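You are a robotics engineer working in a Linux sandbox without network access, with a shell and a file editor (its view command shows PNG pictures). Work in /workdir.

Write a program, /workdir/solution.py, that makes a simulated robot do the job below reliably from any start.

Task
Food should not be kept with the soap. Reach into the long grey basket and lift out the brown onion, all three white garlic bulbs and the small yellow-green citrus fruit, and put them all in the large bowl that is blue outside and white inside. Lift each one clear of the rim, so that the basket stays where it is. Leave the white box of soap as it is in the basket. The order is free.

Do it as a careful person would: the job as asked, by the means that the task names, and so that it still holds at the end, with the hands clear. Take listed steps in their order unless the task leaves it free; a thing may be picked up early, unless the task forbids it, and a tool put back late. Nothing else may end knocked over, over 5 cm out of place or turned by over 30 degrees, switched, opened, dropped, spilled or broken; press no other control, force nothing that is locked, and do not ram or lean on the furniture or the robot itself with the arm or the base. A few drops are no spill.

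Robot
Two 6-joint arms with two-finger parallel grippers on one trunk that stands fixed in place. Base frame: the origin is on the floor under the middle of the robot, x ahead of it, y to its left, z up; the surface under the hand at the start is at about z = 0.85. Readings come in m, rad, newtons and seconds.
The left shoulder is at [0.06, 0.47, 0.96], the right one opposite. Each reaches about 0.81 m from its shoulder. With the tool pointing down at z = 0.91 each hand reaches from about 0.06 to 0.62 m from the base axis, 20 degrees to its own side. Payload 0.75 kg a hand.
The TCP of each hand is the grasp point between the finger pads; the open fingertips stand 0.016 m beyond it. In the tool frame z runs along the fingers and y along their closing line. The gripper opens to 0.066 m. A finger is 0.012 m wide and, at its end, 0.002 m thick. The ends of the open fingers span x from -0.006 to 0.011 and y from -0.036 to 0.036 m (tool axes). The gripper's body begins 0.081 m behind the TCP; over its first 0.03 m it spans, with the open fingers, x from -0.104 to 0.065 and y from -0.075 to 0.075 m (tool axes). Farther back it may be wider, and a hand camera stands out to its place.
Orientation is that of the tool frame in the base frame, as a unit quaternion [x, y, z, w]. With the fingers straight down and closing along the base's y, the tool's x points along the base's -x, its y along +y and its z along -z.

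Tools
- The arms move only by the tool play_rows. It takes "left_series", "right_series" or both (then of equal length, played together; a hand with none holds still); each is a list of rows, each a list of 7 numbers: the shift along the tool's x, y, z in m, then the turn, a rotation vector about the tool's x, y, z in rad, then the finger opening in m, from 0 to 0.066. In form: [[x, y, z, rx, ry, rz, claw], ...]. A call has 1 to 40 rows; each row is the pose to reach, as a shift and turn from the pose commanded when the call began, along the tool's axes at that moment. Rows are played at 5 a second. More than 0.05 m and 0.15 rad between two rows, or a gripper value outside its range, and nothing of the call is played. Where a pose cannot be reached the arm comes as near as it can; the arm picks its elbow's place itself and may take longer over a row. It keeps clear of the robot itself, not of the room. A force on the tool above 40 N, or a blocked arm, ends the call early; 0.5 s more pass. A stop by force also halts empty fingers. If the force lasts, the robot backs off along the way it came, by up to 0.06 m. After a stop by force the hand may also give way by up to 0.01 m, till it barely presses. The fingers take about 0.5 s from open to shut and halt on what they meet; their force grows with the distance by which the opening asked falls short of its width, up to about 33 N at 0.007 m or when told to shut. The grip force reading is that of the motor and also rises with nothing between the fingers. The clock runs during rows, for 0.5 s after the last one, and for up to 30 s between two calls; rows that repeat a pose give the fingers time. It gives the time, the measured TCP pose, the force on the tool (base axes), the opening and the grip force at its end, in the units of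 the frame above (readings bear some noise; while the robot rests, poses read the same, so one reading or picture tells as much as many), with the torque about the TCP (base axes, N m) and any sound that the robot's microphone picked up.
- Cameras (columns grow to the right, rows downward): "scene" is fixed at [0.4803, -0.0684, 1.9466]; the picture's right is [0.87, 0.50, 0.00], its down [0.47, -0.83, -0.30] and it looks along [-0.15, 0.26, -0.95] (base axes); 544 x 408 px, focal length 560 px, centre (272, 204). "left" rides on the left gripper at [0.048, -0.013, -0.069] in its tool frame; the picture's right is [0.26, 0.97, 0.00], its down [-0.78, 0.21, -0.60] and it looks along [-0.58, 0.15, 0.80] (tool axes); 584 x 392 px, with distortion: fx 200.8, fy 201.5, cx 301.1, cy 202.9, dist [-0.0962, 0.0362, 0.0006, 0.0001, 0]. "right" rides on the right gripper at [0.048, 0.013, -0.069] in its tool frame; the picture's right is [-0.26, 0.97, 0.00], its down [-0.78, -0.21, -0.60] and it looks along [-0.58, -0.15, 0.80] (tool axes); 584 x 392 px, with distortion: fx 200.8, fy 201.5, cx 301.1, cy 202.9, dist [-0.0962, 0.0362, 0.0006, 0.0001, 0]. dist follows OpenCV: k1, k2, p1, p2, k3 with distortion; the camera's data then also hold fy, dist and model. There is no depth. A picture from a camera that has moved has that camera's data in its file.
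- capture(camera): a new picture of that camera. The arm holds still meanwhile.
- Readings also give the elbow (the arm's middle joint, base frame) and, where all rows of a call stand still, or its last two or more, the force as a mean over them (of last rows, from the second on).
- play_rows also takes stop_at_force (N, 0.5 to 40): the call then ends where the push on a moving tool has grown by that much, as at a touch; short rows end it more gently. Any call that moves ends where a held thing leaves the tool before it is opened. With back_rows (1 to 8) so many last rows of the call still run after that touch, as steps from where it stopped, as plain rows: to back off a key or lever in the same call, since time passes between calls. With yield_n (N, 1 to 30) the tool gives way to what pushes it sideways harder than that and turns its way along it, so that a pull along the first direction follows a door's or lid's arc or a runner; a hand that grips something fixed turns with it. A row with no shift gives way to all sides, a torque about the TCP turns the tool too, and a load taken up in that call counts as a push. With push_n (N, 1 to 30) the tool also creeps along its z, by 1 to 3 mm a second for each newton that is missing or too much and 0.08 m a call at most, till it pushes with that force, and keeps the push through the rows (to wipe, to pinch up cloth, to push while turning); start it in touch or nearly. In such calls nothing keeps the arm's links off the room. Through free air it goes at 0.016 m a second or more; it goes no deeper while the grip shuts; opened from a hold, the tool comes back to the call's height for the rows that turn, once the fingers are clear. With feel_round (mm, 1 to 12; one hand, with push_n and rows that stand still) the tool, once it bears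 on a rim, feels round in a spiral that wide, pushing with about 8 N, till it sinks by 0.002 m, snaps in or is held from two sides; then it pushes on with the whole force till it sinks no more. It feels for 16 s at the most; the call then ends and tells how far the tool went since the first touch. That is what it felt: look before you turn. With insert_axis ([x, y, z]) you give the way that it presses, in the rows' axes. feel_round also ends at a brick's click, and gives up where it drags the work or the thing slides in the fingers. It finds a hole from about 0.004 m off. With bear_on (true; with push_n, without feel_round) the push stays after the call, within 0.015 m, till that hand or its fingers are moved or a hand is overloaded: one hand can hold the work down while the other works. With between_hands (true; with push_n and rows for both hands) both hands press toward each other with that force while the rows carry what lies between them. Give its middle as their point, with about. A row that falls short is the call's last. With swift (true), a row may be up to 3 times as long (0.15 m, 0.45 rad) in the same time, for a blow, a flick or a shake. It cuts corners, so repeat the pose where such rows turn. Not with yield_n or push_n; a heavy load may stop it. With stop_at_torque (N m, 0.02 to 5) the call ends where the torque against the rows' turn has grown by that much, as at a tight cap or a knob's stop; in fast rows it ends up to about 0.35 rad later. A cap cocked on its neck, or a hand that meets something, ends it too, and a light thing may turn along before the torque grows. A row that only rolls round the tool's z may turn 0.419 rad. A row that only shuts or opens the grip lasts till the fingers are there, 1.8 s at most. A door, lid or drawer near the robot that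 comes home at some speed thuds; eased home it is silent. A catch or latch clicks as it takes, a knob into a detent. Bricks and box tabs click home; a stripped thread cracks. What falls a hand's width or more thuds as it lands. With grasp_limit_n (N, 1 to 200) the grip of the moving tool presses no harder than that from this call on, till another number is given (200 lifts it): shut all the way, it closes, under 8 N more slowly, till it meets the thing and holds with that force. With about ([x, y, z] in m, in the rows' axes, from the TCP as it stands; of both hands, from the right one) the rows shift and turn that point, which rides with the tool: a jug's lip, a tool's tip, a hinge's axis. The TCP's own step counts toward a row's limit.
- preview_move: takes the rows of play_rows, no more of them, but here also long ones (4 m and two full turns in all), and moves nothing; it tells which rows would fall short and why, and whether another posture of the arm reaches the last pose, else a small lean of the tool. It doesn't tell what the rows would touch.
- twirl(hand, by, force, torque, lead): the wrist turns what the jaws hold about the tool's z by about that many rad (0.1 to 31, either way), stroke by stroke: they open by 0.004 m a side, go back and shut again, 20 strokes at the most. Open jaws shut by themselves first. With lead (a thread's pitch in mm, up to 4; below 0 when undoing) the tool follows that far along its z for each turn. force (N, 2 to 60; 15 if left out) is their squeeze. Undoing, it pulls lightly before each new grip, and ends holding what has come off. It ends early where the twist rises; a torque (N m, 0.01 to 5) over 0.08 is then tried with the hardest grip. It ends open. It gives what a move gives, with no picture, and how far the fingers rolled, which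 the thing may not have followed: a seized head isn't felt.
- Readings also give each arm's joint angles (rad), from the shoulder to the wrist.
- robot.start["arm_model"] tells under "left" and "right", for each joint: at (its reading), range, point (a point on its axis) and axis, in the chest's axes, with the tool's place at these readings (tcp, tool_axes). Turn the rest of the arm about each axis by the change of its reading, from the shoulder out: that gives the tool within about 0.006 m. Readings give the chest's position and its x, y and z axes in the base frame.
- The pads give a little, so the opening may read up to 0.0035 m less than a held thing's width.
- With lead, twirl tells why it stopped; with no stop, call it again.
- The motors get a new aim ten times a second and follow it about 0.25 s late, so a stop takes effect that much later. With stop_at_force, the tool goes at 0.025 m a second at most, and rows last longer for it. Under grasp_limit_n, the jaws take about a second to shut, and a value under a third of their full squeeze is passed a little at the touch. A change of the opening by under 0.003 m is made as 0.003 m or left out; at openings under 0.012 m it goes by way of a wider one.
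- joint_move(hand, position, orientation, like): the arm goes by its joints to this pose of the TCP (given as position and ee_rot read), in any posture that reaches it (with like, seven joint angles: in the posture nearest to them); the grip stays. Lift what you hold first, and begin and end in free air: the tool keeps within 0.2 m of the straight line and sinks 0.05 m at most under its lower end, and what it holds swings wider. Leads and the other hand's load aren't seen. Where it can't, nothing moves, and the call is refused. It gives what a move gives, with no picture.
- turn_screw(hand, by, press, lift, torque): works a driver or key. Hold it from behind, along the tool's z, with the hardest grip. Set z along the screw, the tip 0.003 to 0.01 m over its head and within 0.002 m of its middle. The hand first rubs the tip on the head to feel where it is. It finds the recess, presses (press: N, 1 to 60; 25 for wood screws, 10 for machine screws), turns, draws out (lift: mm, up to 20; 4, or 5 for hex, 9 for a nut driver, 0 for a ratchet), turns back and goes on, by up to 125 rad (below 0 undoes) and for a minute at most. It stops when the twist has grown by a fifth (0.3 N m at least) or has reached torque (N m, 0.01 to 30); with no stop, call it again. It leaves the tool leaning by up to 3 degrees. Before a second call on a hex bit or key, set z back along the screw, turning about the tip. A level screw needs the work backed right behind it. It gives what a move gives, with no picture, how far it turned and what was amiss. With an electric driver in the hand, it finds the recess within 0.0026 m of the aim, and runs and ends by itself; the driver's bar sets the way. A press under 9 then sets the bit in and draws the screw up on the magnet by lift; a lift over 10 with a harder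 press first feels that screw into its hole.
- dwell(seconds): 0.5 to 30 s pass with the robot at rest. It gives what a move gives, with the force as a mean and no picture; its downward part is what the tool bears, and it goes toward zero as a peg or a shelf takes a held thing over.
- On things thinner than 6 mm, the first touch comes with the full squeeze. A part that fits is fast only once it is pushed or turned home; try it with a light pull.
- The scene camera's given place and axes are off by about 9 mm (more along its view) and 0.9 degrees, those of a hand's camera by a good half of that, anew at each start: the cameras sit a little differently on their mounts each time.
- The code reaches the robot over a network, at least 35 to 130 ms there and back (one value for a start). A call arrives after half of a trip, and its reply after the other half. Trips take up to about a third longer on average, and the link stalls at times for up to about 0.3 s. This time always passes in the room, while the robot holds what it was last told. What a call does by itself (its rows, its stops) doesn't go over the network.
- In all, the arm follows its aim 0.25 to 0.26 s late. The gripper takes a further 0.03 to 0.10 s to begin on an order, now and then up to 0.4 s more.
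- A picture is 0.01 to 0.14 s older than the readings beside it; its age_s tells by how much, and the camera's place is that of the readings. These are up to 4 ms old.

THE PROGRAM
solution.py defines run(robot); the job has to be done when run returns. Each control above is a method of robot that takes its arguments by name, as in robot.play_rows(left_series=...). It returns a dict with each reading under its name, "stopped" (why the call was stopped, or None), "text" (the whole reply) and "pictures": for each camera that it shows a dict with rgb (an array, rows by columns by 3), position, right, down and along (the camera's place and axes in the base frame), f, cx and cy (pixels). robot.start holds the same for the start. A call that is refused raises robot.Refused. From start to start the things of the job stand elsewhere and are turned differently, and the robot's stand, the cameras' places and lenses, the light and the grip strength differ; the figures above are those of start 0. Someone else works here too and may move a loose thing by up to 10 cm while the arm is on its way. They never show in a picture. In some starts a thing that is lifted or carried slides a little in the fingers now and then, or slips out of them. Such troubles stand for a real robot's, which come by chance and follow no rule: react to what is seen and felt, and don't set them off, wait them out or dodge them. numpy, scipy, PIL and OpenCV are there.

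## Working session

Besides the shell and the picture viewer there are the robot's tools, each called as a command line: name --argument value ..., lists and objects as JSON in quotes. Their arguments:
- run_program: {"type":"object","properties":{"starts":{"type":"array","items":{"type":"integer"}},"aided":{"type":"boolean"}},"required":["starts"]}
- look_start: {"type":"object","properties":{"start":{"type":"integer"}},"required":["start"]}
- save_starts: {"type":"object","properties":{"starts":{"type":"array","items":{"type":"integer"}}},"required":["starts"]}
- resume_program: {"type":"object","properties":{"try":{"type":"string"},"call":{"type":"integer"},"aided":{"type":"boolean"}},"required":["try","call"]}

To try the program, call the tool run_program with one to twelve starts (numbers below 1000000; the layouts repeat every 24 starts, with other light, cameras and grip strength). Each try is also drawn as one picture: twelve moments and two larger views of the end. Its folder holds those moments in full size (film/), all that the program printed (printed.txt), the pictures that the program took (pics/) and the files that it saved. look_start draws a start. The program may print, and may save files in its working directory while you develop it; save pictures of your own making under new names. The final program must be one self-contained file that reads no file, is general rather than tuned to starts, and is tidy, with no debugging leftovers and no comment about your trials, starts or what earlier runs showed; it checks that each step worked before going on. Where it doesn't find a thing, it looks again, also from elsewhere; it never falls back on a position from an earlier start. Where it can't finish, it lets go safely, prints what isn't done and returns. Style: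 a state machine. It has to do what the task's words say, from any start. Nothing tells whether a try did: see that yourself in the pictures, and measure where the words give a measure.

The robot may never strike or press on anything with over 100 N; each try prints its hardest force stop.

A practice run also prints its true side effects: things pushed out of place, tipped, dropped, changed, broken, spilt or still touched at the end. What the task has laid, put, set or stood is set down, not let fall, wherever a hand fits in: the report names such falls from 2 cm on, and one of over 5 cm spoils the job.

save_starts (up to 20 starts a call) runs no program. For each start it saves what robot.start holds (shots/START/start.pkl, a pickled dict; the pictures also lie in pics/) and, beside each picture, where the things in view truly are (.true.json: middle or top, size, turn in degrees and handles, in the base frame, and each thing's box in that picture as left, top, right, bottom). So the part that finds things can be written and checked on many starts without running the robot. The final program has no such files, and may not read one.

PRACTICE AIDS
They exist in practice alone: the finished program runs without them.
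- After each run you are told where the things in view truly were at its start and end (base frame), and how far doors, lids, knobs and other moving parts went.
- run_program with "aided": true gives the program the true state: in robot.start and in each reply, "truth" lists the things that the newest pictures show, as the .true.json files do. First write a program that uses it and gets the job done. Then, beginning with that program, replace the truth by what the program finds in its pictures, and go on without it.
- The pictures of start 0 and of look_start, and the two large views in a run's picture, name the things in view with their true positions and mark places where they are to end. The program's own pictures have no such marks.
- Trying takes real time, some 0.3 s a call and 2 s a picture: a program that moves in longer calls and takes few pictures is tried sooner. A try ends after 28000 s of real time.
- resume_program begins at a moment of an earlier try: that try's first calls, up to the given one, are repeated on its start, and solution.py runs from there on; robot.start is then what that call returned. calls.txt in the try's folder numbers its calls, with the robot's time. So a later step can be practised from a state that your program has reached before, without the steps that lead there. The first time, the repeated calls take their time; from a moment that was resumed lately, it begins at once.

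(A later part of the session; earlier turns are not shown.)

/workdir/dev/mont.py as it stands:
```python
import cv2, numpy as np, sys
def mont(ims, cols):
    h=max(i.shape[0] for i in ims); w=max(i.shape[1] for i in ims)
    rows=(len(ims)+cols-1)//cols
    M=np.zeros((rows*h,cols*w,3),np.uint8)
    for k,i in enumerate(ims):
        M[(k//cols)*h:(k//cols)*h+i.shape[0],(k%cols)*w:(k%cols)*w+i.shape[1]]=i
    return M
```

View /workdir/view/m0.png

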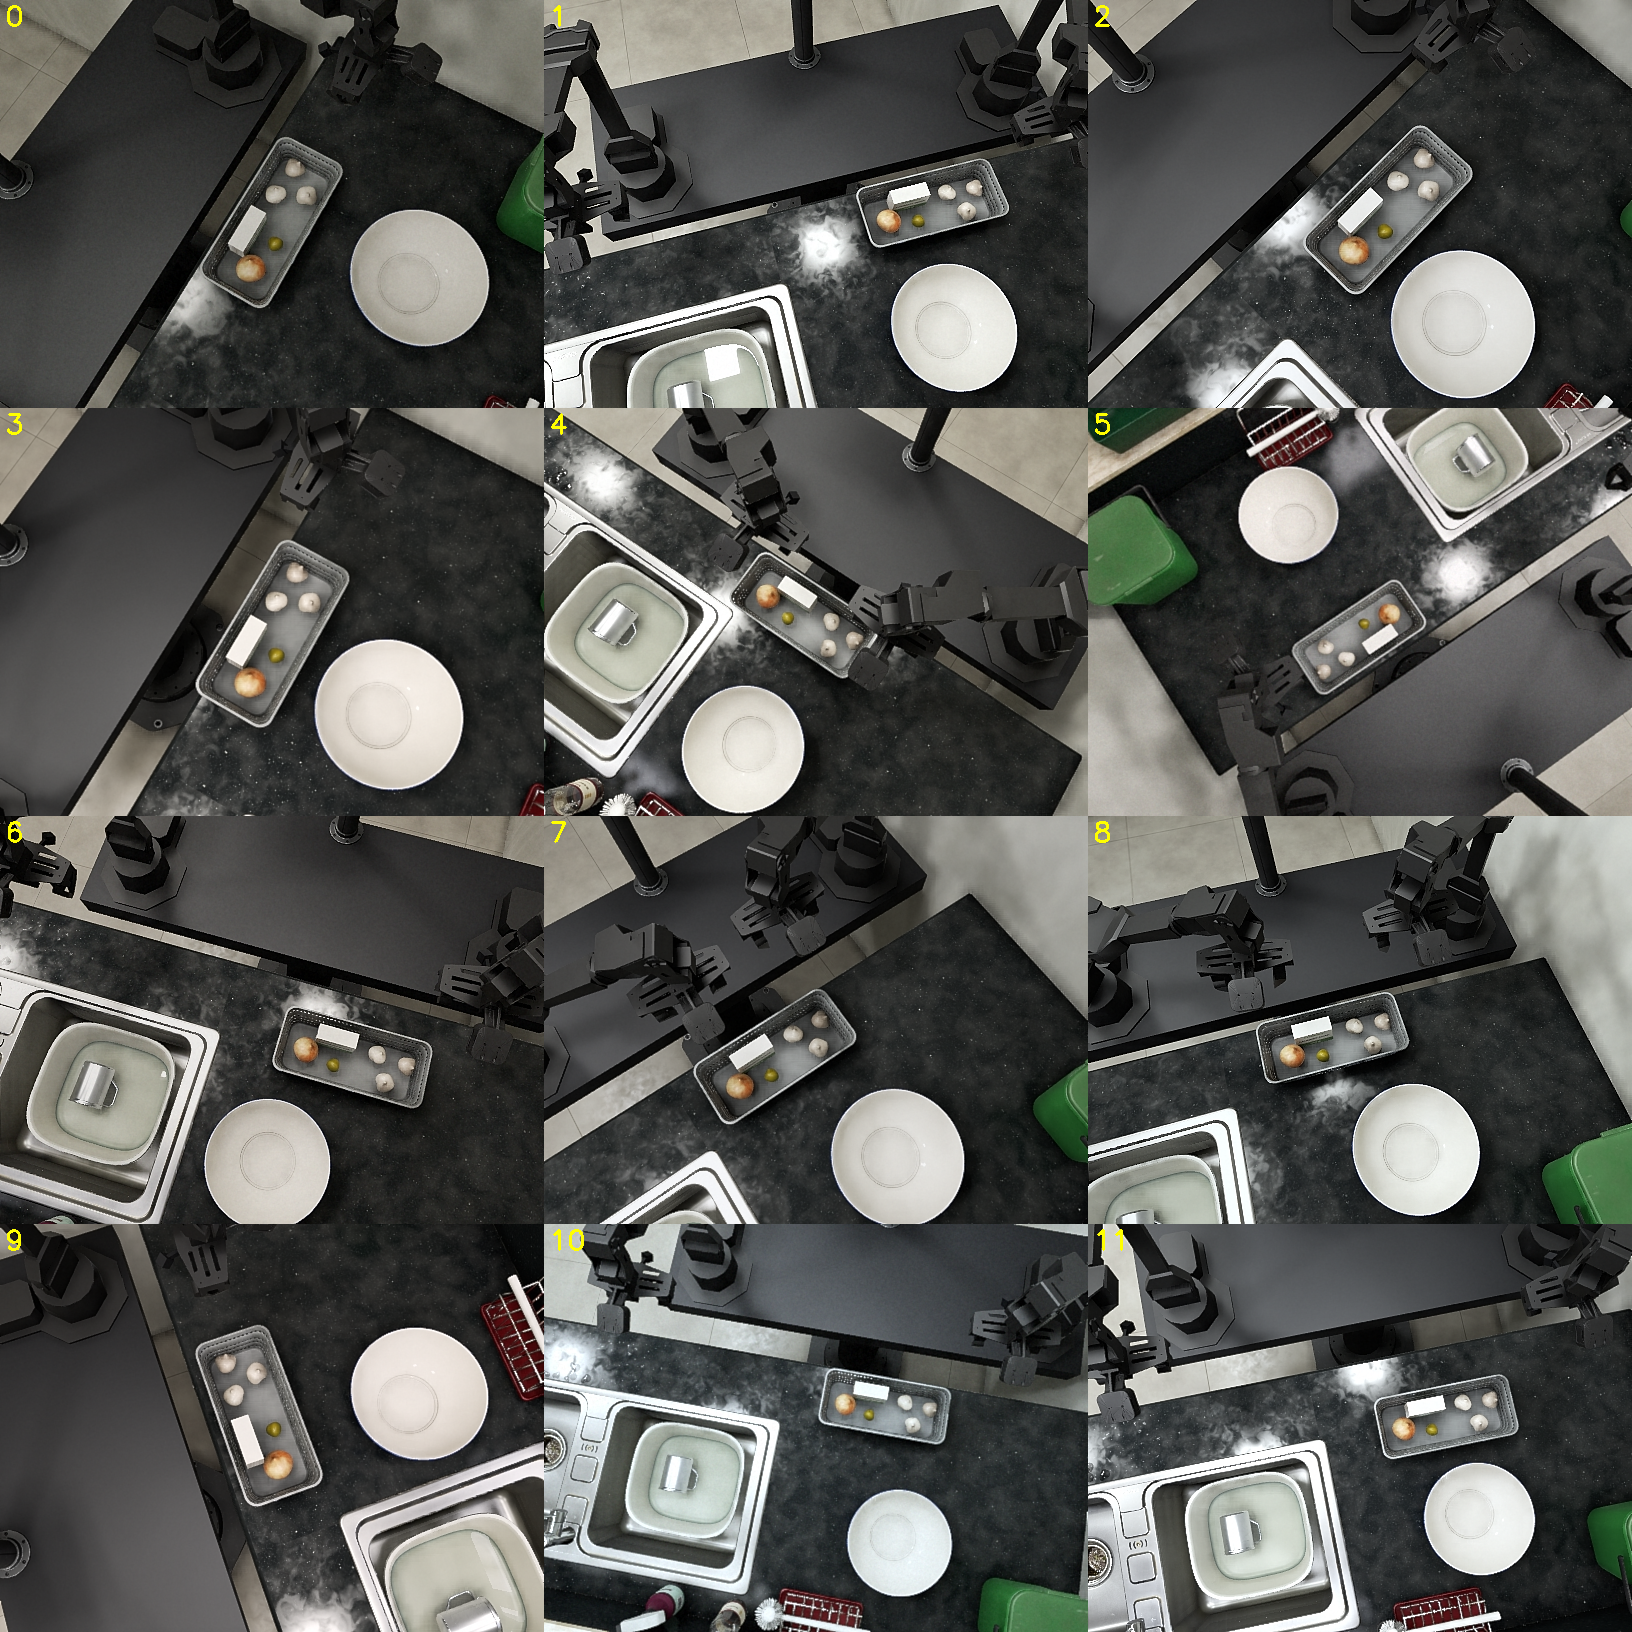

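View /workdir/view/m12.png

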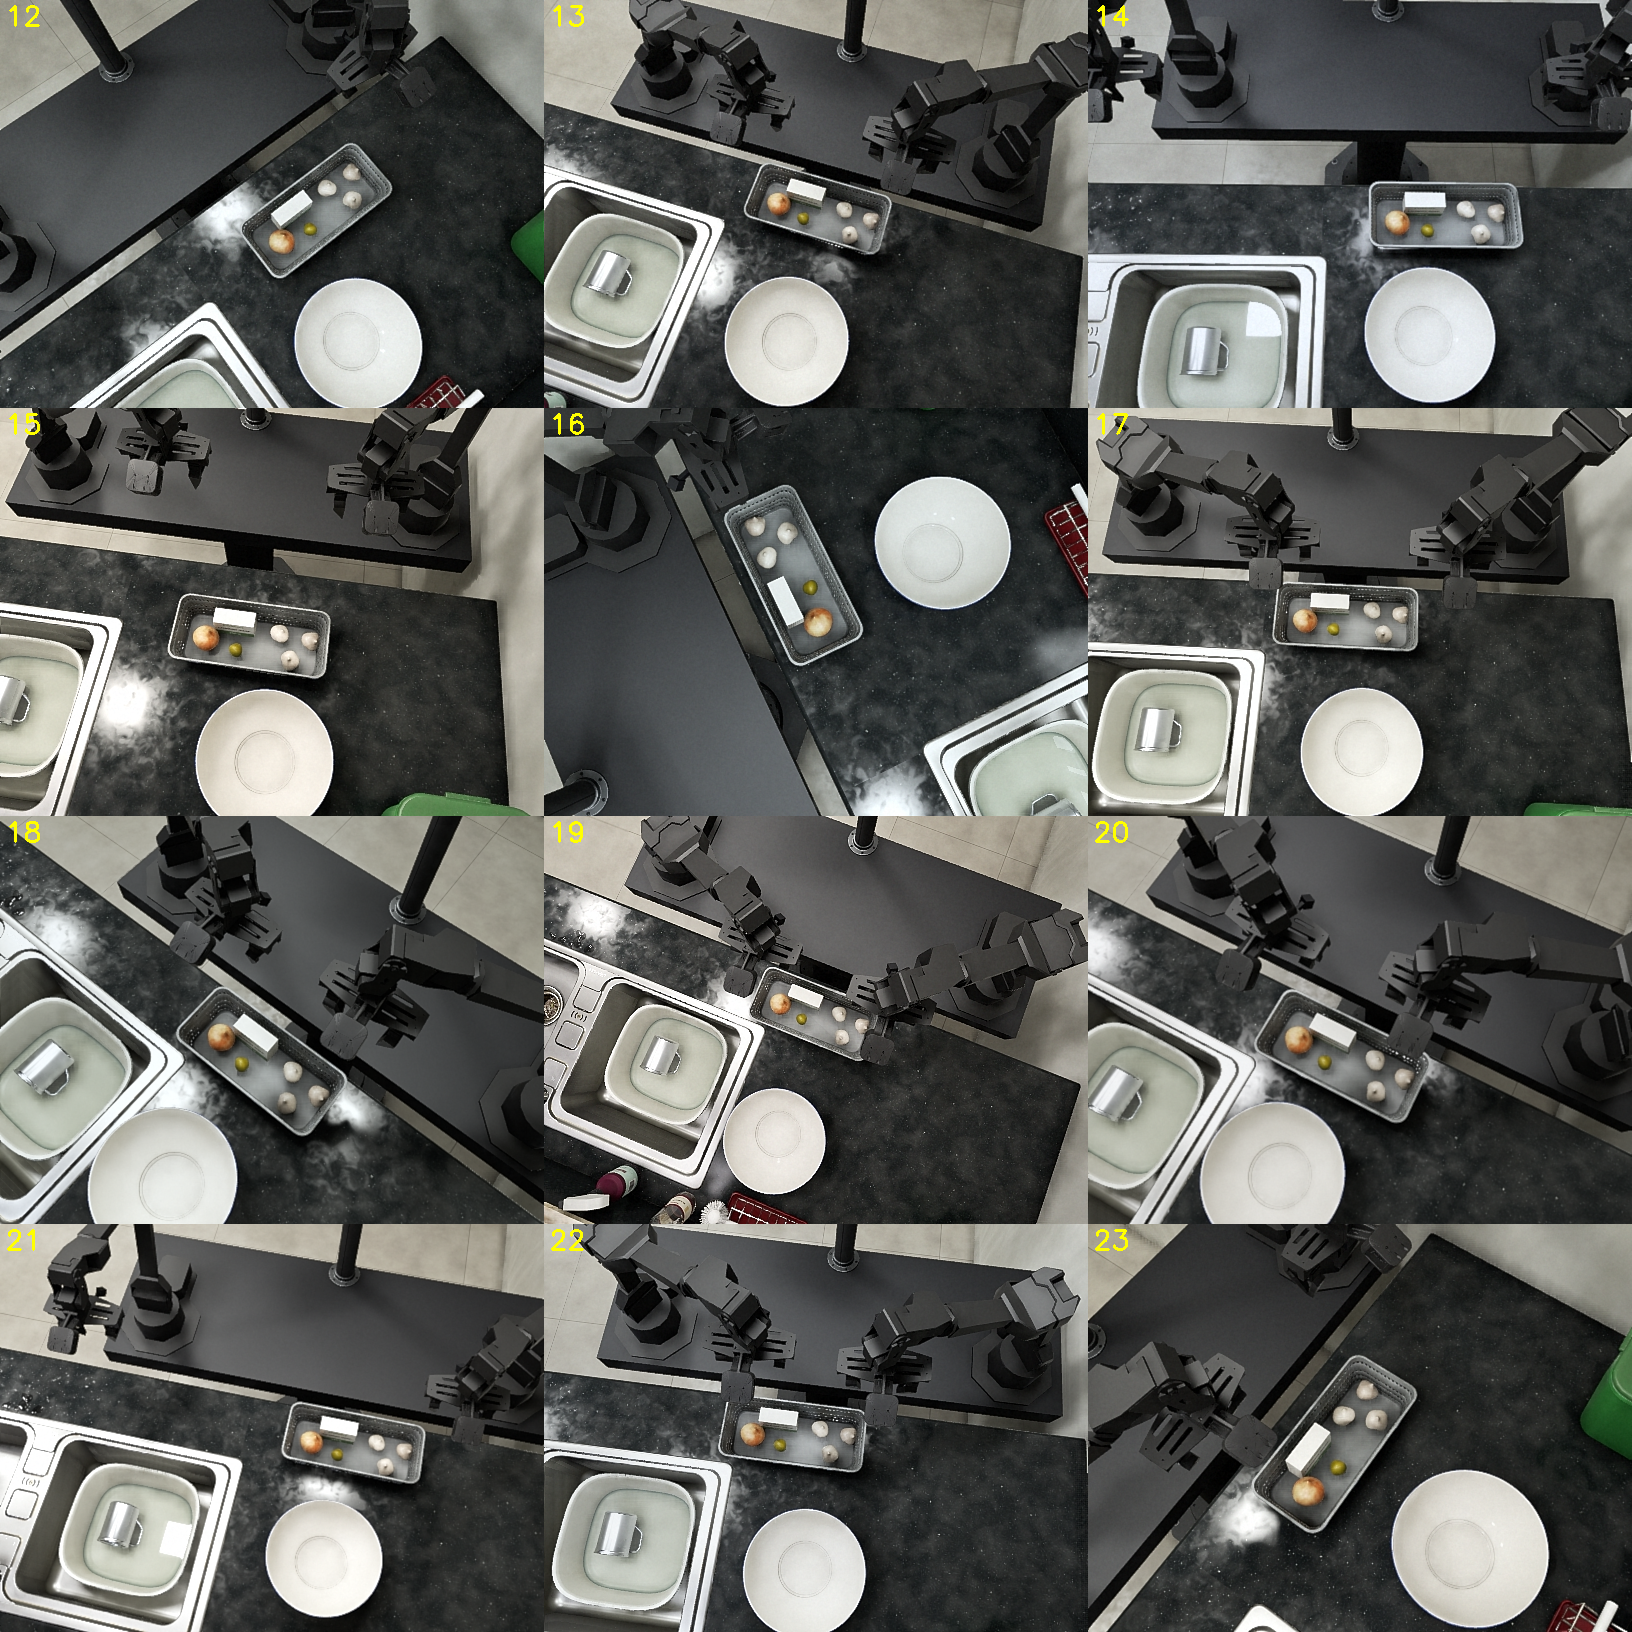

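```bash
cd /workdir; python3 - <<'E'
import sys; sys.path.insert(0,'dev')
from mont import *
import pickle, json
for s in range(40):
    st=pickle.load(open(f'shots/{s}/start.pkl','rb'))
    out=[]
    for c in ('scene','left','right'):
        t=json.load(open(f'shots/{s}/pics/000_{c}.true.json'))
        out+= [(c,o.get('top') or o.get('centre')) for o in t['things'] if 'bowl' in o['name']][:1]
    t=json.load(open(f'shots/{s}/pics/000_scene.true.json'))
    b=[o['centre'] for o in t['things'] if 'basket' in o['name']]
    p=st['pictures']
    print(s,b,out, round(p['scene']['f']), p['scene']['rgb'].shape, p['left']['f'],p['left']['cx'],p['left']['cy'],p['left']['rgb'].shape, st['left_ee_rot'])
print(open('shots/2/pics/000_scene.true.json').read())
ims=[]
for s in (1,4,7,8,18,22):
    st=pickle.load(open(f'shots/{s}/start.pkl','rb'))
    im=st['pictures']['left']['rgb'][:,:,::-1].copy()
    cv2.putText(im,str(s),(5,25),0,0.9,(0,255,255),2)
    ims.append(im)
cv2.imwrite(f'view/l.png',mont(ims,2))
E
```

```text
0 [[0.33, 0.18, 0.885]] [('scene', [0.617, 0.211, 0.858]), ('left', [0.617, 0.211, 0.858]), ('right', [0.617, 0.211, 0.858])] 560 (408, 544, 3) 200.8 301.1 202.9 (392, 584, 3) [0.0, 1.0, 0.002, -0.005]
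1 [[0.33, 0.167, 0.885]] [('scene', [0.601, 0.107, 0.858]), ('left', [0.601, 0.107, 0.858]), ('right', [0.601, 0.107, 0.858])] 466 (408, 544, 3) 200.8 301.1 202.9 (392, 584, 3) [0.001, 1.0, 0.002, -0.003]
2 [[0.384, 0.15, 0.885]] [('scene', [0.618, 0.086, 0.858]), ('left', [0.618, 0.086, 0.858]), ('right', [0.618, 0.086, 0.858])] 560 (408, 544, 3) 200.8 301.1 202.9 (392, 584, 3) [0.0, 1.0, 0.003, -0.004]
3 [[0.35, 0.1, 0.885]] [('scene', [0.589, 0.067, 0.858]), ('left', [0.589, 0.067, 0.858]), ('right', [0.589, 0.067, 0.858])] 560 (408, 544, 3) 200.8 301.1 202.9 (392, 584, 3) [0.001, 1.0, 0.003, -0.004]
4 [[0.33, -0.001, 0.885]] [('scene', [0.635, 0.062, 0.858]), ('left', [0.635, 0.062, 0.858]), ('right', [0.635, 0.062, 0.858])] 433 (408, 544, 3) 200.8 301.1 202.9 (392, 584, 3) [0.001, 1.0, 0.004, -0.004]
5 [[0.33, 0.143, 0.885]] [('scene', [0.683, 0.121, 0.858]), ('left', [0.683, 0.121, 0.858]), ('right', [0.683, 0.121, 0.858])] 389 (408, 544, 3) 200.8 301.1 202.9 (392, 584, 3) [0.001, 1.0, 0.002, -0.004]
6 [[0.394, 0.15, 0.885]] [('scene', [0.655, 0.036, 0.858]), ('left', [0.655, 0.036, 0.858]), ('right', [0.655, 0.036, 0.858])] 471 (408, 544, 3) 200.8 301.1 202.9 (392, 584, 3) [0.0, 1.0, 0.003, -0.003]
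7 [[0.38, 0.014, 0.885]] [('scene', [0.682, 0.095, 0.858]), ('left', [0.682, 0.095, 0.858]), ('right', [0.682, 0.095, 0.858])] 465 (408, 544, 3) 200.8 301.1 202.9 (392, 584, 3) [0.0, 1.0, 0.004, -0.001]
8 [[0.33, 0.051, 0.885]] [('scene', [0.611, 0.15, 0.858]), ('left', [0.611, 0.15, 0.858]), ('right', [0.611, 0.15, 0.858])] 430 (408, 544, 3) 200.8 301.1 202.9 (392, 584, 3) [0.0, 1.0, 0.003, -0.003]
9 [[0.33, 0.081, 0.885]] [('scene', [0.618, 0.011, 0.858]), ('left', [0.618, 0.011, 0.858]), ('right', [0.618, 0.011, 0.858])] 544 (408, 544, 3) 200.8 301.1 202.9 (392, 584, 3) [0.0, 1.0, 0.003, -0.003]
10 [[0.38, 0.066, 0.885]] [('scene', [0.708, 0.15, 0.858]), ('left', [0.708, 0.15, 0.858]), ('right', [0.708, 0.15, 0.858])] 405 (408, 544, 3) 200.8 301.1 202.9 (392, 584, 3) [0.0, 1.0, 0.004, -0.003]
11 [[0.47, 0.1, 0.885]] [('scene', [0.713, 0.117, 0.858]), ('left', [0.713, 0.117, 0.858]), ('right', [0.713, 0.117, 0.858])] 428 (408, 544, 3) 200.8 301.1 202.9 (392, 584, 3) [0.003, 1.0, 0.002, -0.003]
12 [[0.401, 0.15, 0.885]] [('scene', [0.665, 0.038, 0.858]), ('left', [0.665, 0.038, 0.858]), ('right', [0.665, 0.038, 0.858])] 481 (408, 544, 3) 200.8 301.1 202.9 (392, 584, 3) [0.0, 1.0, 0.002, -0.003]
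13 [[0.33, 0.064, 0.885]] [('scene', [0.632, 0.094, 0.858]), ('left', [0.632, 0.094, 0.858]), ('right', [0.632, 0.094, 0.858])] 426 (408, 544, 3) 200.8 301.1 202.9 (392, 584, 3) [0.001, 1.0, 0.004, -0.004]
14 [[0.43, 0.109, 0.885]] [('scene', [0.679, 0.061, 0.858]), ('left', [0.679, 0.061, 0.858]), ('right', [0.679, 0.061, 0.858])] 459 (408, 544, 3) 200.8 301.1 202.9 (392, 584, 3) [0.001, 1.0, 0.002, -0.003]
15 [[0.478, 0.1, 0.885]] [('scene', [0.719, 0.167, 0.858]), ('left', [0.719, 0.167, 0.858]), ('right', [0.719, 0.167, 0.858])] 441 (408, 544, 3) 200.8 301.1 202.9 (392, 584, 3) [0.001, 1.0, 0.002, -0.004]
16 [[0.33, 0.199, 0.885]] [('scene', [0.601, 0.127, 0.858]), ('left', [0.601, 0.127, 0.858]), ('right', [0.601, 0.127, 0.858])] 560 (408, 544, 3) 200.8 301.1 202.9 (392, 584, 3) [0.001, 1.0, 0.002, -0.003]
17 [[0.33, 0.043, 0.885]] [('scene', [0.618, 0.093, 0.858]), ('left', [0.618, 0.093, 0.858]), ('right', [0.618, 0.093, 0.858])] 421 (408, 544, 3) 200.8 301.1 202.9 (392, 584, 3) [0.001, 1.0, 0.004, -0.003]
18 [[0.33, -0.019, 0.885]] [('scene', [0.611, 0.001, 0.858]), ('left', [0.611, 0.001, 0.858]), ('right', [0.611, 0.001, 0.858])] 501 (408, 544, 3) 200.8 301.1 202.9 (392, 584, 3) [0.0, 1.0, 0.005, -0.002]
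19 [[0.33, 0.064, 0.885]] [('scene', [0.658, 0.091, 0.858]), ('left', [0.658, 0.091, 0.858]), ('right', [0.658, 0.091, 0.858])] 382 (408, 544, 3) 200.8 301.1 202.9 (392, 584, 3) [0.001, 1.0, 0.003, -0.003]
20 [[0.33, 0.009, 0.885]] [('scene', [0.583, 0.008, 0.858]), ('left', [0.583, 0.008, 0.858]), ('right', [0.583, 0.008, 0.858])] 484 (408, 544, 3) 200.8 301.1 202.9 (392, 584, 3) [0.001, 1.0, 0.006, -0.003]
21 [[0.33, 0.106, 0.885]] [('scene', [0.615, 0.085, 0.858]), ('left', [0.615, 0.085, 0.858]), ('right', [0.615, 0.085, 0.858])] 560 (408, 544, 3) 200.8 301.1 202.9 (392, 584, 3) [0.0, 1.0, 0.004, -0.004]
22 [[0.33, -0.061, 0.885]] [('scene', [0.623, 0.005, 0.858]), ('left', [0.623, 0.005, 0.858]), ('right', [0.623, 0.005, 0.858])] 427 (408, 544, 3) 200.8 301.1 202.9 (392, 584, 3) [0.001, 1.0, 0.005, -0.003]
23 [[0.367, 0.1, 0.885]] [('scene', [0.653, 0.064, 0.858]), ('left', [0.653, 0.064, 0.858]), ('right', [0.653, 0.064, 0.858])] 540 (408, 544, 3) 200.8 301.1 202.9 (392, 584, 3) [0.0, 1.0, 0.003, -0.003]
24 [[0.33, 0.18, 0.885]] [('scene', [0.617, 0.211, 0.858]), ('left', [0.617, 0.211, 0.858]), ('right', [0.617, 0.211, 0.858])] 445 (408, 544, 3) 200.8 301.1 202.9 (392, 584, 3) [0.0, 1.0, 0.003, -0.002]
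25 [[0.33, 0.167, 0.885]] [('scene', [0.601, 0.107, 0.858]), ('left', [0.601, 0.107, 0.858]), ('right', [0.601, 0.107, 0.858])] 560 (408, 544, 3) 200.8 301.1 202.9 (392, 584, 3) [0.001, 1.0, 0.003, -0.004]
26 [[0.384, 0.15, 0.885]] [('scene', [0.618, 0.086, 0.858]), ('left', [0.618, 0.086, 0.858]), ('right', [0.618, 0.086, 0.858])] 471 (408, 544, 3) 200.8 301.1 202.9 (392, 584, 3) [0.0, 1.0, 0.004, -0.003]
27 [[0.35, 0.1, 0.885]] [('scene', [0.589, 0.067, 0.858]), ('left', [0.589, 0.067, 0.858]), ('right', [0.589, 0.067, 0.858])] 560 (408, 544, 3) 200.8 301.1 202.9 (392, 584, 3) [0.001, 1.0, 0.004, -0.003]
28 [[0.33, -0.001, 0.885]] [('scene', [0.635, 0.062, 0.858]), ('left', [0.635, 0.062, 0.858]), ('right', [0.635, 0.062, 0.858])] 423 (408, 544, 3) 200.8 301.1 202.9 (392, 584, 3) [0.001, 1.0, 0.005, -0.003]
29 [[0.33, 0.143, 0.885]] [('scene', [0.683, 0.121, 0.858]), ('left', [0.683, 0.121, 0.858]), ('right', [0.683, 0.121, 0.858])] 494 (408, 544, 3) 200.8 301.1 202.9 (392, 584, 3) [0.001, 1.0, 0.001, -0.003]
30 [[0.394, 0.15, 0.885]] [('scene', [0.655, 0.036, 0.858]), ('left', [0.655, 0.036, 0.858]), ('right', [0.655, 0.036, 0.858])] 490 (408, 544, 3) 200.8 301.1 202.9 (392, 584, 3) [0.0, 1.0, 0.004, -0.003]
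31 [[0.38, 0.014, 0.885]] [('scene', [0.682, 0.095, 0.858]), ('left', [0.682, 0.095, 0.858]), ('right', [0.682, 0.095, 0.858])] 521 (408, 544, 3) 200.8 301.1 202.9 (392, 584, 3) [0.0, 1.0, 0.004, -0.002]
32 [[0.33, 0.051, 0.885]] [('scene', [0.611, 0.15, 0.858]), ('left', [0.611, 0.15, 0.858]), ('right', [0.611, 0.15, 0.858])] 560 (408, 544, 3) 200.8 301.1 202.9 (392, 584, 3) [0.0, 1.0, 0.004, -0.003]
33 [[0.33, 0.081, 0.885]] [('scene', [0.618, 0.011, 0.858]), ('left', [0.618, 0.011, 0.858]), ('right', [0.618, 0.011, 0.858])] 401 (408, 544, 3) 200.8 301.1 202.9 (392, 584, 3) [0.002, 1.0, 0.003, -0.004]
34 [[0.38, 0.066, 0.885]] [('scene', [0.708, 0.15, 0.858]), ('left', [0.708, 0.15, 0.858]), ('right', [0.708, 0.15, 0.858])] 478 (408, 544, 3) 200.8 301.1 202.9 (392, 584, 3) [0.0, 1.0, 0.004, -0.004]
35 [[0.47, 0.1, 0.885]] [('scene', [0.713, 0.117, 0.858]), ('left', [0.713, 0.117, 0.858]), ('right', [0.713, 0.117, 0.858])] 560 (408, 544, 3) 200.8 301.1 202.9 (392, 584, 3) [0.0, 1.0, 0.003, -0.004]
36 [[0.401, 0.15, 0.885]] [('scene', [0.665, 0.038, 0.858]), ('left', [0.665, 0.038, 0.858]), ('right', [0.665, 0.038, 0.858])] 448 (408, 544, 3) 200.8 301.1 202.9 (392, 584, 3) [0.001, 1.0, 0.002, -0.003]
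37 [[0.33, 0.064, 0.885]] [('scene', [0.632, 0.094, 0.858]), ('left', [0.632, 0.094, 0.858]), ('right', [0.632, 0.094, 0.858])] 550 (408, 544, 3) 200.8 301.1 202.9 (392, 584, 3) [0.0, 1.0, 0.003, -0.003]
38 [[0.43, 0.109, 0.885]] [('scene', [0.679, 0.061, 0.858]), ('left', [0.679, 0.061, 0.858]), ('right', [0.679, 0.061, 0.858])] 508 (408, 544, 3) 200.8 301.1 202.9 (392, 584, 3) [0.001, 1.0, 0.002, -0.004]
39 [[0.478, 0.1, 0.885]] [('scene', [0.719, 0.167, 0.858]), ('left', [0.719, 0.167, 0.858]), ('right', [0.719, 0.167, 0.858])] 417 (408, 544, 3) 200.8 301.1 202.9 (392, 584, 3) [0.001, 1.0, 0.003, -0.004]
{"time_s": 0.0, "things": [{"name": "onion", "centre": [0.39, 0.053, 0.88], "size": [0.058, 0.058, 0.055], "yaw": -93.0, "tilt": 17, "foot_top_z": [0.843, 0.918], "box": [251, 236, 281, 265]}, {"name": "serving bowl", "top": [0.618, 0.086, 0.858], "size": [0.088, 0.088], "yaw": -12.0}, {"name": "garlic bulb", "centre": [0.363, 0.28, 0.869], "size": [0.042, 0.042, 0.038], "yaw": 1.0, "tilt": 35, "foot_top_z": [0.837, 0.9], "box": [326, 148, 347, 169]}, {"name": "garlic bulb", "centre": [0.355, 0.209, 0.87], "size": [0.042, 0.042, 0.038], "yaw": -92.0, "tilt": 21, "foot_top_z": [0.842, 0.899], "box": [299, 171, 321, 191]}, {"name": "garlic bulb", "centre": [0.414, 0.238, 0.871], "size": [0.042, 0.042, 0.038], "yaw": -40.0, "tilt": 16, "foot_top_z": [0.845, 0.897], "box": [330, 181, 352, 201]}, {"name": "calamansi", "centre": [0.406, 0.12, 0.867], "size": [0.03, 0.03, 0.031], "yaw": -90.0, "tilt": 52, "foot_top_z": [0.841, 0.892], "box": [289, 224, 305, 239]}, {"name": "grey basket", "centre": [0.384, 0.15, 0.885], "size": [0.321, 0.142, 0.07], "yaw": -90.0, "tilt": 0, "foot_top_z": [0.85, 0.92], "box": [215, 126, 384, 294]}, {"name": "laundry soap box", "centre": [0.349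, 0.11, 0.884], "size": [0.088, 0.034, 0.061], "yaw": -90.0, "tilt": 0, "foot_top_z": [0.854, 0.915], "box": [250, 188, 295, 237]}]}
```

View /workdir/view/l.png

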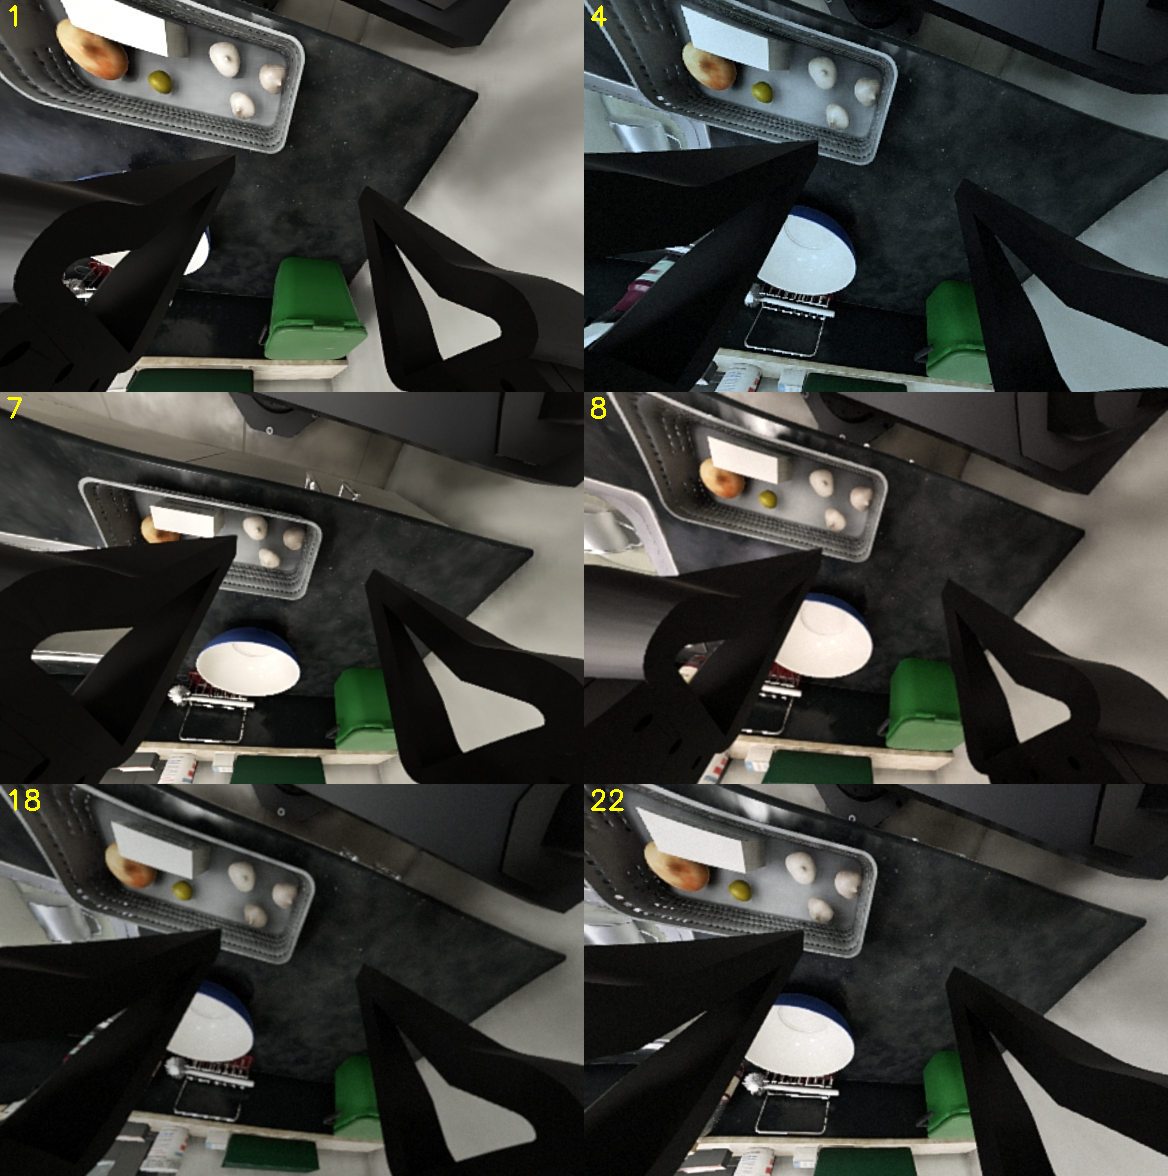

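```bash
cd /workdir; python3 - <<'E'
import pickle, json, numpy as np
from scipy.spatial.transform import Rotation as Ro
np.set_printoptions(precision=3,suppress=True,linewidth=200)
for s in range(40):
    st=pickle.load(open(f'shots/{s}/start.pkl','rb'))
    o=[]
    for h in ('left','right'):
        R=Ro.from_quat(st[h+'_ee_rot']).as_matrix(); p=np.array(st[h+'_position'])
        c=st['pictures'][h]
        o+=[R.T@(c['position']-p),R.T@c['along'],R.T@c['right']]
    print(s,*o[:4], st['left_grip_width'], c['dist'][:2])
E
```

```text
0 [ 0.047 -0.013 -0.069] [-0.578  0.153  0.802] [ 0.255  0.967 -0.   ] [ 0.048  0.012 -0.069] 0.0659 [-0.096  0.036]
1 [ 0.048 -0.013 -0.069] [-0.575  0.154  0.803] [ 0.257  0.966 -0.001] [ 0.049  0.013 -0.069] 0.066 [-0.096  0.036]
2 [ 0.048 -0.013 -0.069] [-0.576  0.153  0.803] [ 0.257  0.966 -0.   ] [ 0.048  0.014 -0.069] 0.066 [-0.096  0.036]
3 [ 0.048 -0.013 -0.069] [-0.577  0.155  0.802] [ 0.258  0.966 -0.   ] [ 0.049  0.014 -0.07 ] 0.0659 [-0.096  0.036]
4 [ 0.048 -0.013 -0.069] [-0.577  0.154  0.802] [ 0.256  0.967 -0.001] [ 0.048  0.014 -0.07 ] 0.066 [-0.096  0.036]
5 [ 0.048 -0.012 -0.069] [-0.576  0.153  0.803] [0.258 0.966 0.001] [ 0.048  0.014 -0.069] 0.0659 [-0.096  0.036]
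6 [ 0.047 -0.013 -0.069] [-0.577  0.152  0.803] [0.256 0.967 0.001] [ 0.049  0.011 -0.069] 0.0659 [-0.096  0.036]
7 [ 0.049 -0.012 -0.069] [-0.576  0.153  0.803] [ 0.256  0.967 -0.001] [ 0.047  0.014 -0.069] 0.0661 [-0.096  0.036]
8 [ 0.048 -0.012 -0.069] [-0.577  0.152  0.802] [0.257 0.967 0.001] [ 0.047  0.014 -0.069] 0.0659 [-0.096  0.036]
9 [ 0.048 -0.014 -0.069] [-0.578  0.152  0.802] [ 0.254  0.967 -0.001] [ 0.049  0.013 -0.069] 0.0661 [-0.096  0.036]
10 [ 0.048 -0.013 -0.069] [-0.576  0.152  0.803] [0.255 0.967 0.   ] [ 0.049  0.014 -0.069] 0.066 [-0.096  0.036]
11 [ 0.048 -0.013 -0.069] [-0.576  0.154  0.803] [ 0.256  0.967 -0.001] [ 0.048  0.014 -0.069] 0.0661 [-0.096  0.036]
12 [ 0.047 -0.013 -0.069] [-0.576  0.152  0.803] [ 0.255  0.967 -0.   ] [ 0.048  0.012 -0.069] 0.066 [-0.096  0.036]
13 [ 0.048 -0.014 -0.069] [-0.577  0.153  0.803] [0.257 0.966 0.001] [ 0.049  0.013 -0.069] 0.0661 [-0.096  0.036]
14 [ 0.047 -0.013 -0.069] [-0.576  0.153  0.803] [0.257 0.966 0.   ] [ 0.049  0.012 -0.069] 0.0661 [-0.096  0.036]
15 [ 0.047 -0.012 -0.069] [-0.576  0.153  0.803] [ 0.255  0.967 -0.002] [ 0.047  0.012 -0.069] 0.0659 [-0.096  0.036]
16 [ 0.048 -0.012 -0.069] [-0.575  0.154  0.803] [ 0.258  0.966 -0.   ] [ 0.047  0.012 -0.069] 0.0659 [-0.096  0.036]
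17 [ 0.048 -0.014 -0.069] [-0.577  0.153  0.802] [ 0.256  0.967 -0.   ] [ 0.05   0.013 -0.069] 0.0659 [-0.096  0.036]
18 [ 0.048 -0.013 -0.07 ] [-0.577  0.153  0.802] [0.256 0.967 0.   ] [ 0.049  0.013 -0.069] 0.0659 [-0.096  0.036]
19 [ 0.048 -0.012 -0.069] [-0.575  0.154  0.803] [ 0.256  0.967 -0.002] [ 0.046  0.013 -0.069] 0.066 [-0.096  0.036]
20 [ 0.048 -0.013 -0.069] [-0.578  0.153  0.801] [0.255 0.967 0.   ] [ 0.048  0.013 -0.069] 0.0659 [-0.096  0.036]
21 [ 0.047 -0.012 -0.069] [-0.577  0.152  0.802] [0.257 0.966 0.002] [ 0.047  0.012 -0.069] 0.0659 [-0.096  0.036]
22 [ 0.047 -0.013 -0.069] [-0.576  0.153  0.803] [0.258 0.966 0.   ] [ 0.048  0.011 -0.069] 0.0661 [-0.096  0.036]
23 [ 0.048 -0.012 -0.069] [-0.578  0.154  0.802] [ 0.256  0.967 -0.001] [ 0.047  0.013 -0.069] 0.0661 [-0.096  0.036]
24 [ 0.048 -0.012 -0.069] [-0.577  0.154  0.803] [ 0.256  0.967 -0.001] [ 0.046  0.012 -0.069] 0.0661 [-0.096  0.036]
25 [ 0.048 -0.013 -0.069] [-0.578  0.155  0.802] [ 0.258  0.966 -0.001] [ 0.048  0.014 -0.069] 0.066 [-0.096  0.036]
26 [ 0.047 -0.013 -0.069] [-0.577  0.152  0.802] [0.256 0.967 0.   ] [ 0.049  0.012 -0.069] 0.066 [-0.096  0.036]
27 [ 0.048 -0.012 -0.069] [-0.577  0.154  0.802] [ 0.257  0.967 -0.001] [ 0.047  0.013 -0.069] 0.066 [-0.096  0.036]
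28 [ 0.048 -0.012 -0.069] [-0.577  0.154  0.802] [ 0.256  0.967 -0.001] [ 0.046  0.013 -0.069] 0.0661 [-0.096  0.036]
29 [ 0.047 -0.013 -0.069] [-0.576  0.154  0.803] [ 0.258  0.966 -0.   ] [ 0.049  0.012 -0.069] 0.0659 [-0.096  0.036]
30 [ 0.048 -0.013 -0.069] [-0.578  0.153  0.801] [0.256 0.967 0.001] [ 0.05   0.013 -0.069] 0.0659 [-0.096  0.036]
31 [ 0.047 -0.013 -0.069] [-0.578  0.153  0.801] [0.257 0.966 0.   ] [ 0.047  0.011 -0.069] 0.0659 [-0.096  0.036]
32 [ 0.048 -0.013 -0.069] [-0.576  0.152  0.803] [0.256 0.967 0.   ] [ 0.048  0.013 -0.069] 0.0661 [-0.096  0.036]
33 [ 0.048 -0.014 -0.069] [-0.579  0.154  0.8  ] [0.258 0.966 0.001] [ 0.049  0.012 -0.069] 0.0659 [-0.096  0.036]
34 [ 0.048 -0.013 -0.069] [-0.578  0.154  0.802] [ 0.257  0.967 -0.001] [ 0.049  0.013 -0.069] 0.066 [-0.096  0.036]
35 [ 0.047 -0.012 -0.069] [-0.576  0.152  0.803] [ 0.255  0.967 -0.001] [ 0.047  0.012 -0.069] 0.0659 [-0.096  0.036]
36 [ 0.048 -0.013 -0.069] [-0.577  0.151  0.803] [0.255 0.967 0.002] [ 0.049  0.013 -0.069] 0.0659 [-0.096  0.036]
37 [ 0.047 -0.013 -0.069] [-0.578  0.152  0.802] [ 0.254  0.967 -0.   ] [ 0.049  0.012 -0.069] 0.0661 [-0.096  0.036]
38 [ 0.048 -0.012 -0.069] [-0.577  0.153  0.802] [0.257 0.966 0.001] [ 0.046  0.012 -0.069] 0.066 [-0.096  0.036]
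39 [ 0.048 -0.012 -0.069] [-0.578  0.153  0.801] [0.255 0.967 0.   ] [ 0.047  0.012 -0.069] 0.0659 [-0.096  0.036]
```

look_start --start 22

```text
time_s: 0.0
left_position: [0.2743, 0.0955, 1.1359]
left_ee_rot: [0.001, 1.0, 0.005, -0.003]
left_ft_force: [1.3, -1.7, 2.0]
left_moment: [0.14, 0.01, 0.01]
left_grip_width: 0.0661
left_grasp_force: 0.1
left_joint angles: [1.051, 0.339, 0.0, 0.848, 0.0, 1.969, 1.049]
left_elbow: [0.1369, 0.3349, 1.223]
right_position: [0.2609, -0.1275, 1.1362]
right_ee_rot: [0.0, 1.0, -0.005, -0.003]
right_ft_force: [-0.8, -0.8, 0.6]
right_moment: [-0.04, 0.04, 0.0]
right_grip_width: 0.0661
right_grasp_force: 0.0
right_joint angles: [1.04, 0.185, 0.0, 1.073, 0.0, 1.894, 1.04]
right_elbow: [0.1169, -0.372, 1.244]
chest position: [0.0, 0.0001, 0.9599]
chest axes: [[1.0, -0.0002, 0.0], [0.0002, 1.0, 0.0], [0.0, 0.0, 1.0]]
pictures: runs/003_start22/pics/000_scene.png, runs/003_start22/pics/000_right.png, runs/003_start22/pics/000_left.png
```

```bash
cd /workdir; python3 - <<'E'
import pickle, json, numpy as np
from scipy.spatial.transform import Rotation as Ro
np.set_printoptions(precision=4,suppress=True,linewidth=200)
for s in (0,22,4):
  st=pickle.load(open(f'shots/{s}/start.pkl','rb'))
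  for h in ('left','right'):
    m=st['arm_model'][h]
    P=np.array(m['point']);A=np.array(m['axis']);at=np.array(m['at'])
    # back to zero readings
    R=np.eye(3);t=np.zeros(3)
    P0=[];A0=[]
    for i in range(7):
        P0.append(R@P[i]+t);A0.append(R@A[i])
        Ri=Ro.from_rotvec(A[i]*(0-at[i])).as_matrix()
        t=R@(P[i]-Ri@P[i])+t; R=R@Ri
    print(s,h);print(np.c_[np.array(P0),np.array(A0)]);print(R@m['tcp']+t, (R@np.array(m['tool_axes']).T).T.ravel())
E
```

```text
0 left
[[ 0.06    0.47   -0.048   0.      0.     -1.    ]
 [ 0.06    0.47    0.      0.      1.      0.    ]
 [ 0.06    0.47    0.      0.      0.      0.    ]
 [ 0.1196  0.47    0.3     0.      1.     -0.    ]
 [ 0.1197  0.47    0.5    -0.0001 -0.0001 -1.    ]
 [ 0.1196  0.4701  0.6     0.      1.     -0.    ]
 [ 0.1196  0.47    0.7047 -0.0002 -0.     -1.    ]]
[0.1196 0.47   0.7997] [ 1.     -0.0008  0.0006  0.0009  1.     -0.     -0.0006  0.      1.    ]
0 right
[[ 0.06   -0.47   -0.0481  0.      0.      1.    ]
 [ 0.06   -0.47    0.     -0.0001  1.      0.    ]
 [ 0.06   -0.47    0.      0.      0.      0.    ]
 [ 0.1195 -0.47    0.3    -0.0001  1.     -0.    ]
 [ 0.1195 -0.47    0.5    -0.0001  0.0001  0.9999]
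 [ 0.1194 -0.47    0.5999 -0.0001  1.      0.    ]
 [ 0.1194 -0.47    0.7047 -0.0002 -0.      1.    ]]
[ 0.1193 -0.47    0.7997] [ 1.      0.0008  0.001  -0.0008  1.      0.     -0.001  -0.      1.    ]
22 left
[[ 0.06    0.47   -0.0481  0.      0.     -1.    ]
 [ 0.06    0.47    0.     -0.0001  1.      0.    ]
 [ 0.06    0.47    0.      0.      0.      0.    ]
 [ 0.1196  0.47    0.3    -0.0001  1.      0.    ]
 [ 0.1196  0.47    0.5     0.0001 -0.     -1.    ]
 [ 0.1196  0.47    0.6    -0.0001  1.      0.0001]
 [ 0.1196  0.47    0.7047  0.0001  0.0001 -1.    ]]
[0.1196 0.47   0.7997] [ 1.     -0.0007  0.0009  0.0008  1.      0.     -0.0009 -0.      1.    ]
22 right
[[ 0.06   -0.47   -0.048   0.      0.      1.    ]
 [ 0.06   -0.47    0.     -0.      1.      0.    ]
 [ 0.06   -0.47    0.      0.      0.      0.    ]
 [ 0.1196 -0.47    0.3    -0.      1.     -0.    ]
 [ 0.1196 -0.47    0.5     0.     -0.      1.    ]
 [ 0.1196 -0.47    0.5999  0.      1.      0.    ]
 [ 0.1195 -0.47    0.7047  0.     -0.      1.    ]]
[ 0.1194 -0.47    0.7997] [ 1.      0.0008  0.0008 -0.0008  1.      0.     -0.0008 -0.      1.    ]
4 left
[[ 0.06    0.47   -0.048   0.      0.     -1.    ]
 [ 0.06    0.47   -0.      0.      1.      0.    ]
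 [ 0.06    0.47   -0.      0.      0.      0.    ]
 [ 0.1195  0.47    0.3     0.      1.     -0.    ]
 [ 0.1196  0.47    0.5001  0.0001  0.     -1.    ]
 [ 0.1195  0.47    0.6001 -0.      1.     -0.    ]
 [ 0.1195  0.47    0.7049  0.0002  0.     -1.    ]]
[0.1194 0.47   0.7998] [ 1.     -0.0009  0.001   0.0008  1.      0.     -0.001  -0.      1.    ]
4 right
[[ 0.06   -0.47   -0.0481  0.      0.      1.    ]
 [ 0.06   -0.47    0.      0.0001  1.      0.    ]
 [ 0.06   -0.47    0.      0.      0.      0.    ]
 [ 0.1195 -0.47    0.3     0.0001  1.     -0.    ]
 [ 0.1195 -0.47    0.5    -0.0001  0.0001  1.    ]
 [ 0.1195 -0.47    0.6    -0.      1.     -0.0001]
 [ 0.1195 -0.47    0.7047 -0.0002 -0.      1.    ]]
[ 0.1194 -0.47    0.7997] [ 1.      0.001   0.0009 -0.001   1.      0.     -0.001  -0.      1.    ]
```

View /workdir/runs/003_start22/pics/000_right.png

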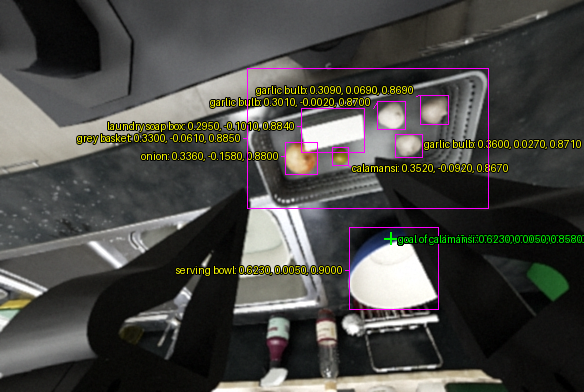

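```bash
cd /workdir; cat > dev/base.py <<'E'
import numpy as np, cv2, pickle, time
from scipy.spatial.transform import Rotation as Ro
np.set_printoptions(precision=4,suppress=True,linewidth=200)
DOWN=np.diag([-1.,1,-1])
def rv(v): return Ro.from_rotvec(v).as_matrix()
class X:
    def __init__(s,robot):
        s.r=robot; s.last=robot.start; s.log=[]
        s.cmd={h:s.pose(h) for h in ('left','right')}
        s.grip={'left':0.066,'right':0.066}
    def pose(s,h):
        return np.array(s.last[h+'_position']),Ro.from_quat(s.last[h+'_ee_rot']).as_matrix()
    def move(s,h,p,R,grip=None,step=0.03,turn=0.12,hold=0,**kw):
        p0,R0=s.cmd[h]
        if grip is not None: s.grip[h]=grip
        d=R0.T@(np.array(p)-p0); w=Ro.from_matrix(R0.T@R).as_rotvec()
        n=int(max(1,np.ceil(np.linalg.norm(d)/step),np.ceil(np.linalg.norm(w)/turn)))
        rows=[[*map(float,d*k/n),*map(float,w*k/n),s.grip[h]] for k in range(1,n+1)]
        rows+=[rows[-1]]*hold
        s.last=s.r.play_rows(**{h+'_series':rows},**kw)
        s.cmd[h]=(np.array(p,float),R)
        q,Q=s.pose(h)
        print(h,'t',s.last['time_s'],'cmd',np.array(p),'err mm',(q-p)*1000,'rot deg',np.degrees(Ro.from_matrix(Q@R.T).as_rotvec()).round(1),'F',s.last[h+'_ft_force'],'w',s.last[h+'_grip_width'],s.last['stopped'],list(s.last.get('pictures',{})))
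        return s.last
    def shot(s,cam,tag=''):
        r=s.r.capture(camera=cam)
        s.log.append(dict(tag=tag,cam=cam,pic=r['pictures'][cam],read={k:v for k,v in s.last.items() if k not in('pictures',)},reply={k:v for k,v in r.items() if k!='pictures'}))
        return r
    def save(s): pickle.dump(s.log,open('log.pkl','wb'))
E
cat dev/base.py - > solution.py <<'E'
def run(robot):
    x=X(robot)
    x.move('right',[0.30,-0.22,1.20],DOWN)
    print(x.last['text'])
    x.move('left',[0.30,0.12,1.13],DOWN)
    # right camera looks along +y
    Rr=rv([np.radians(50),0,0])@rv([0,0,np.pi/2])@DOWN
    print(robot.preview_move(right_series=[[0,0,0,*Ro.from_matrix(DOWN.T@Rr).as_rotvec(),0.066]])['text'])
    x.move('right',[0.30,-0.07,1.11],Rr)
    r=x.shot('right'); print(r['text'], r.keys())
    for a in (45,90,135,0,-45,-90):
        x.move('left',[0.30,0.12,1.13],rv([0,0,np.radians(a)])@DOWN)
        x.shot('right',a)
    x.shot('scene')
    x.save()
E
```

```text
(no output)
```

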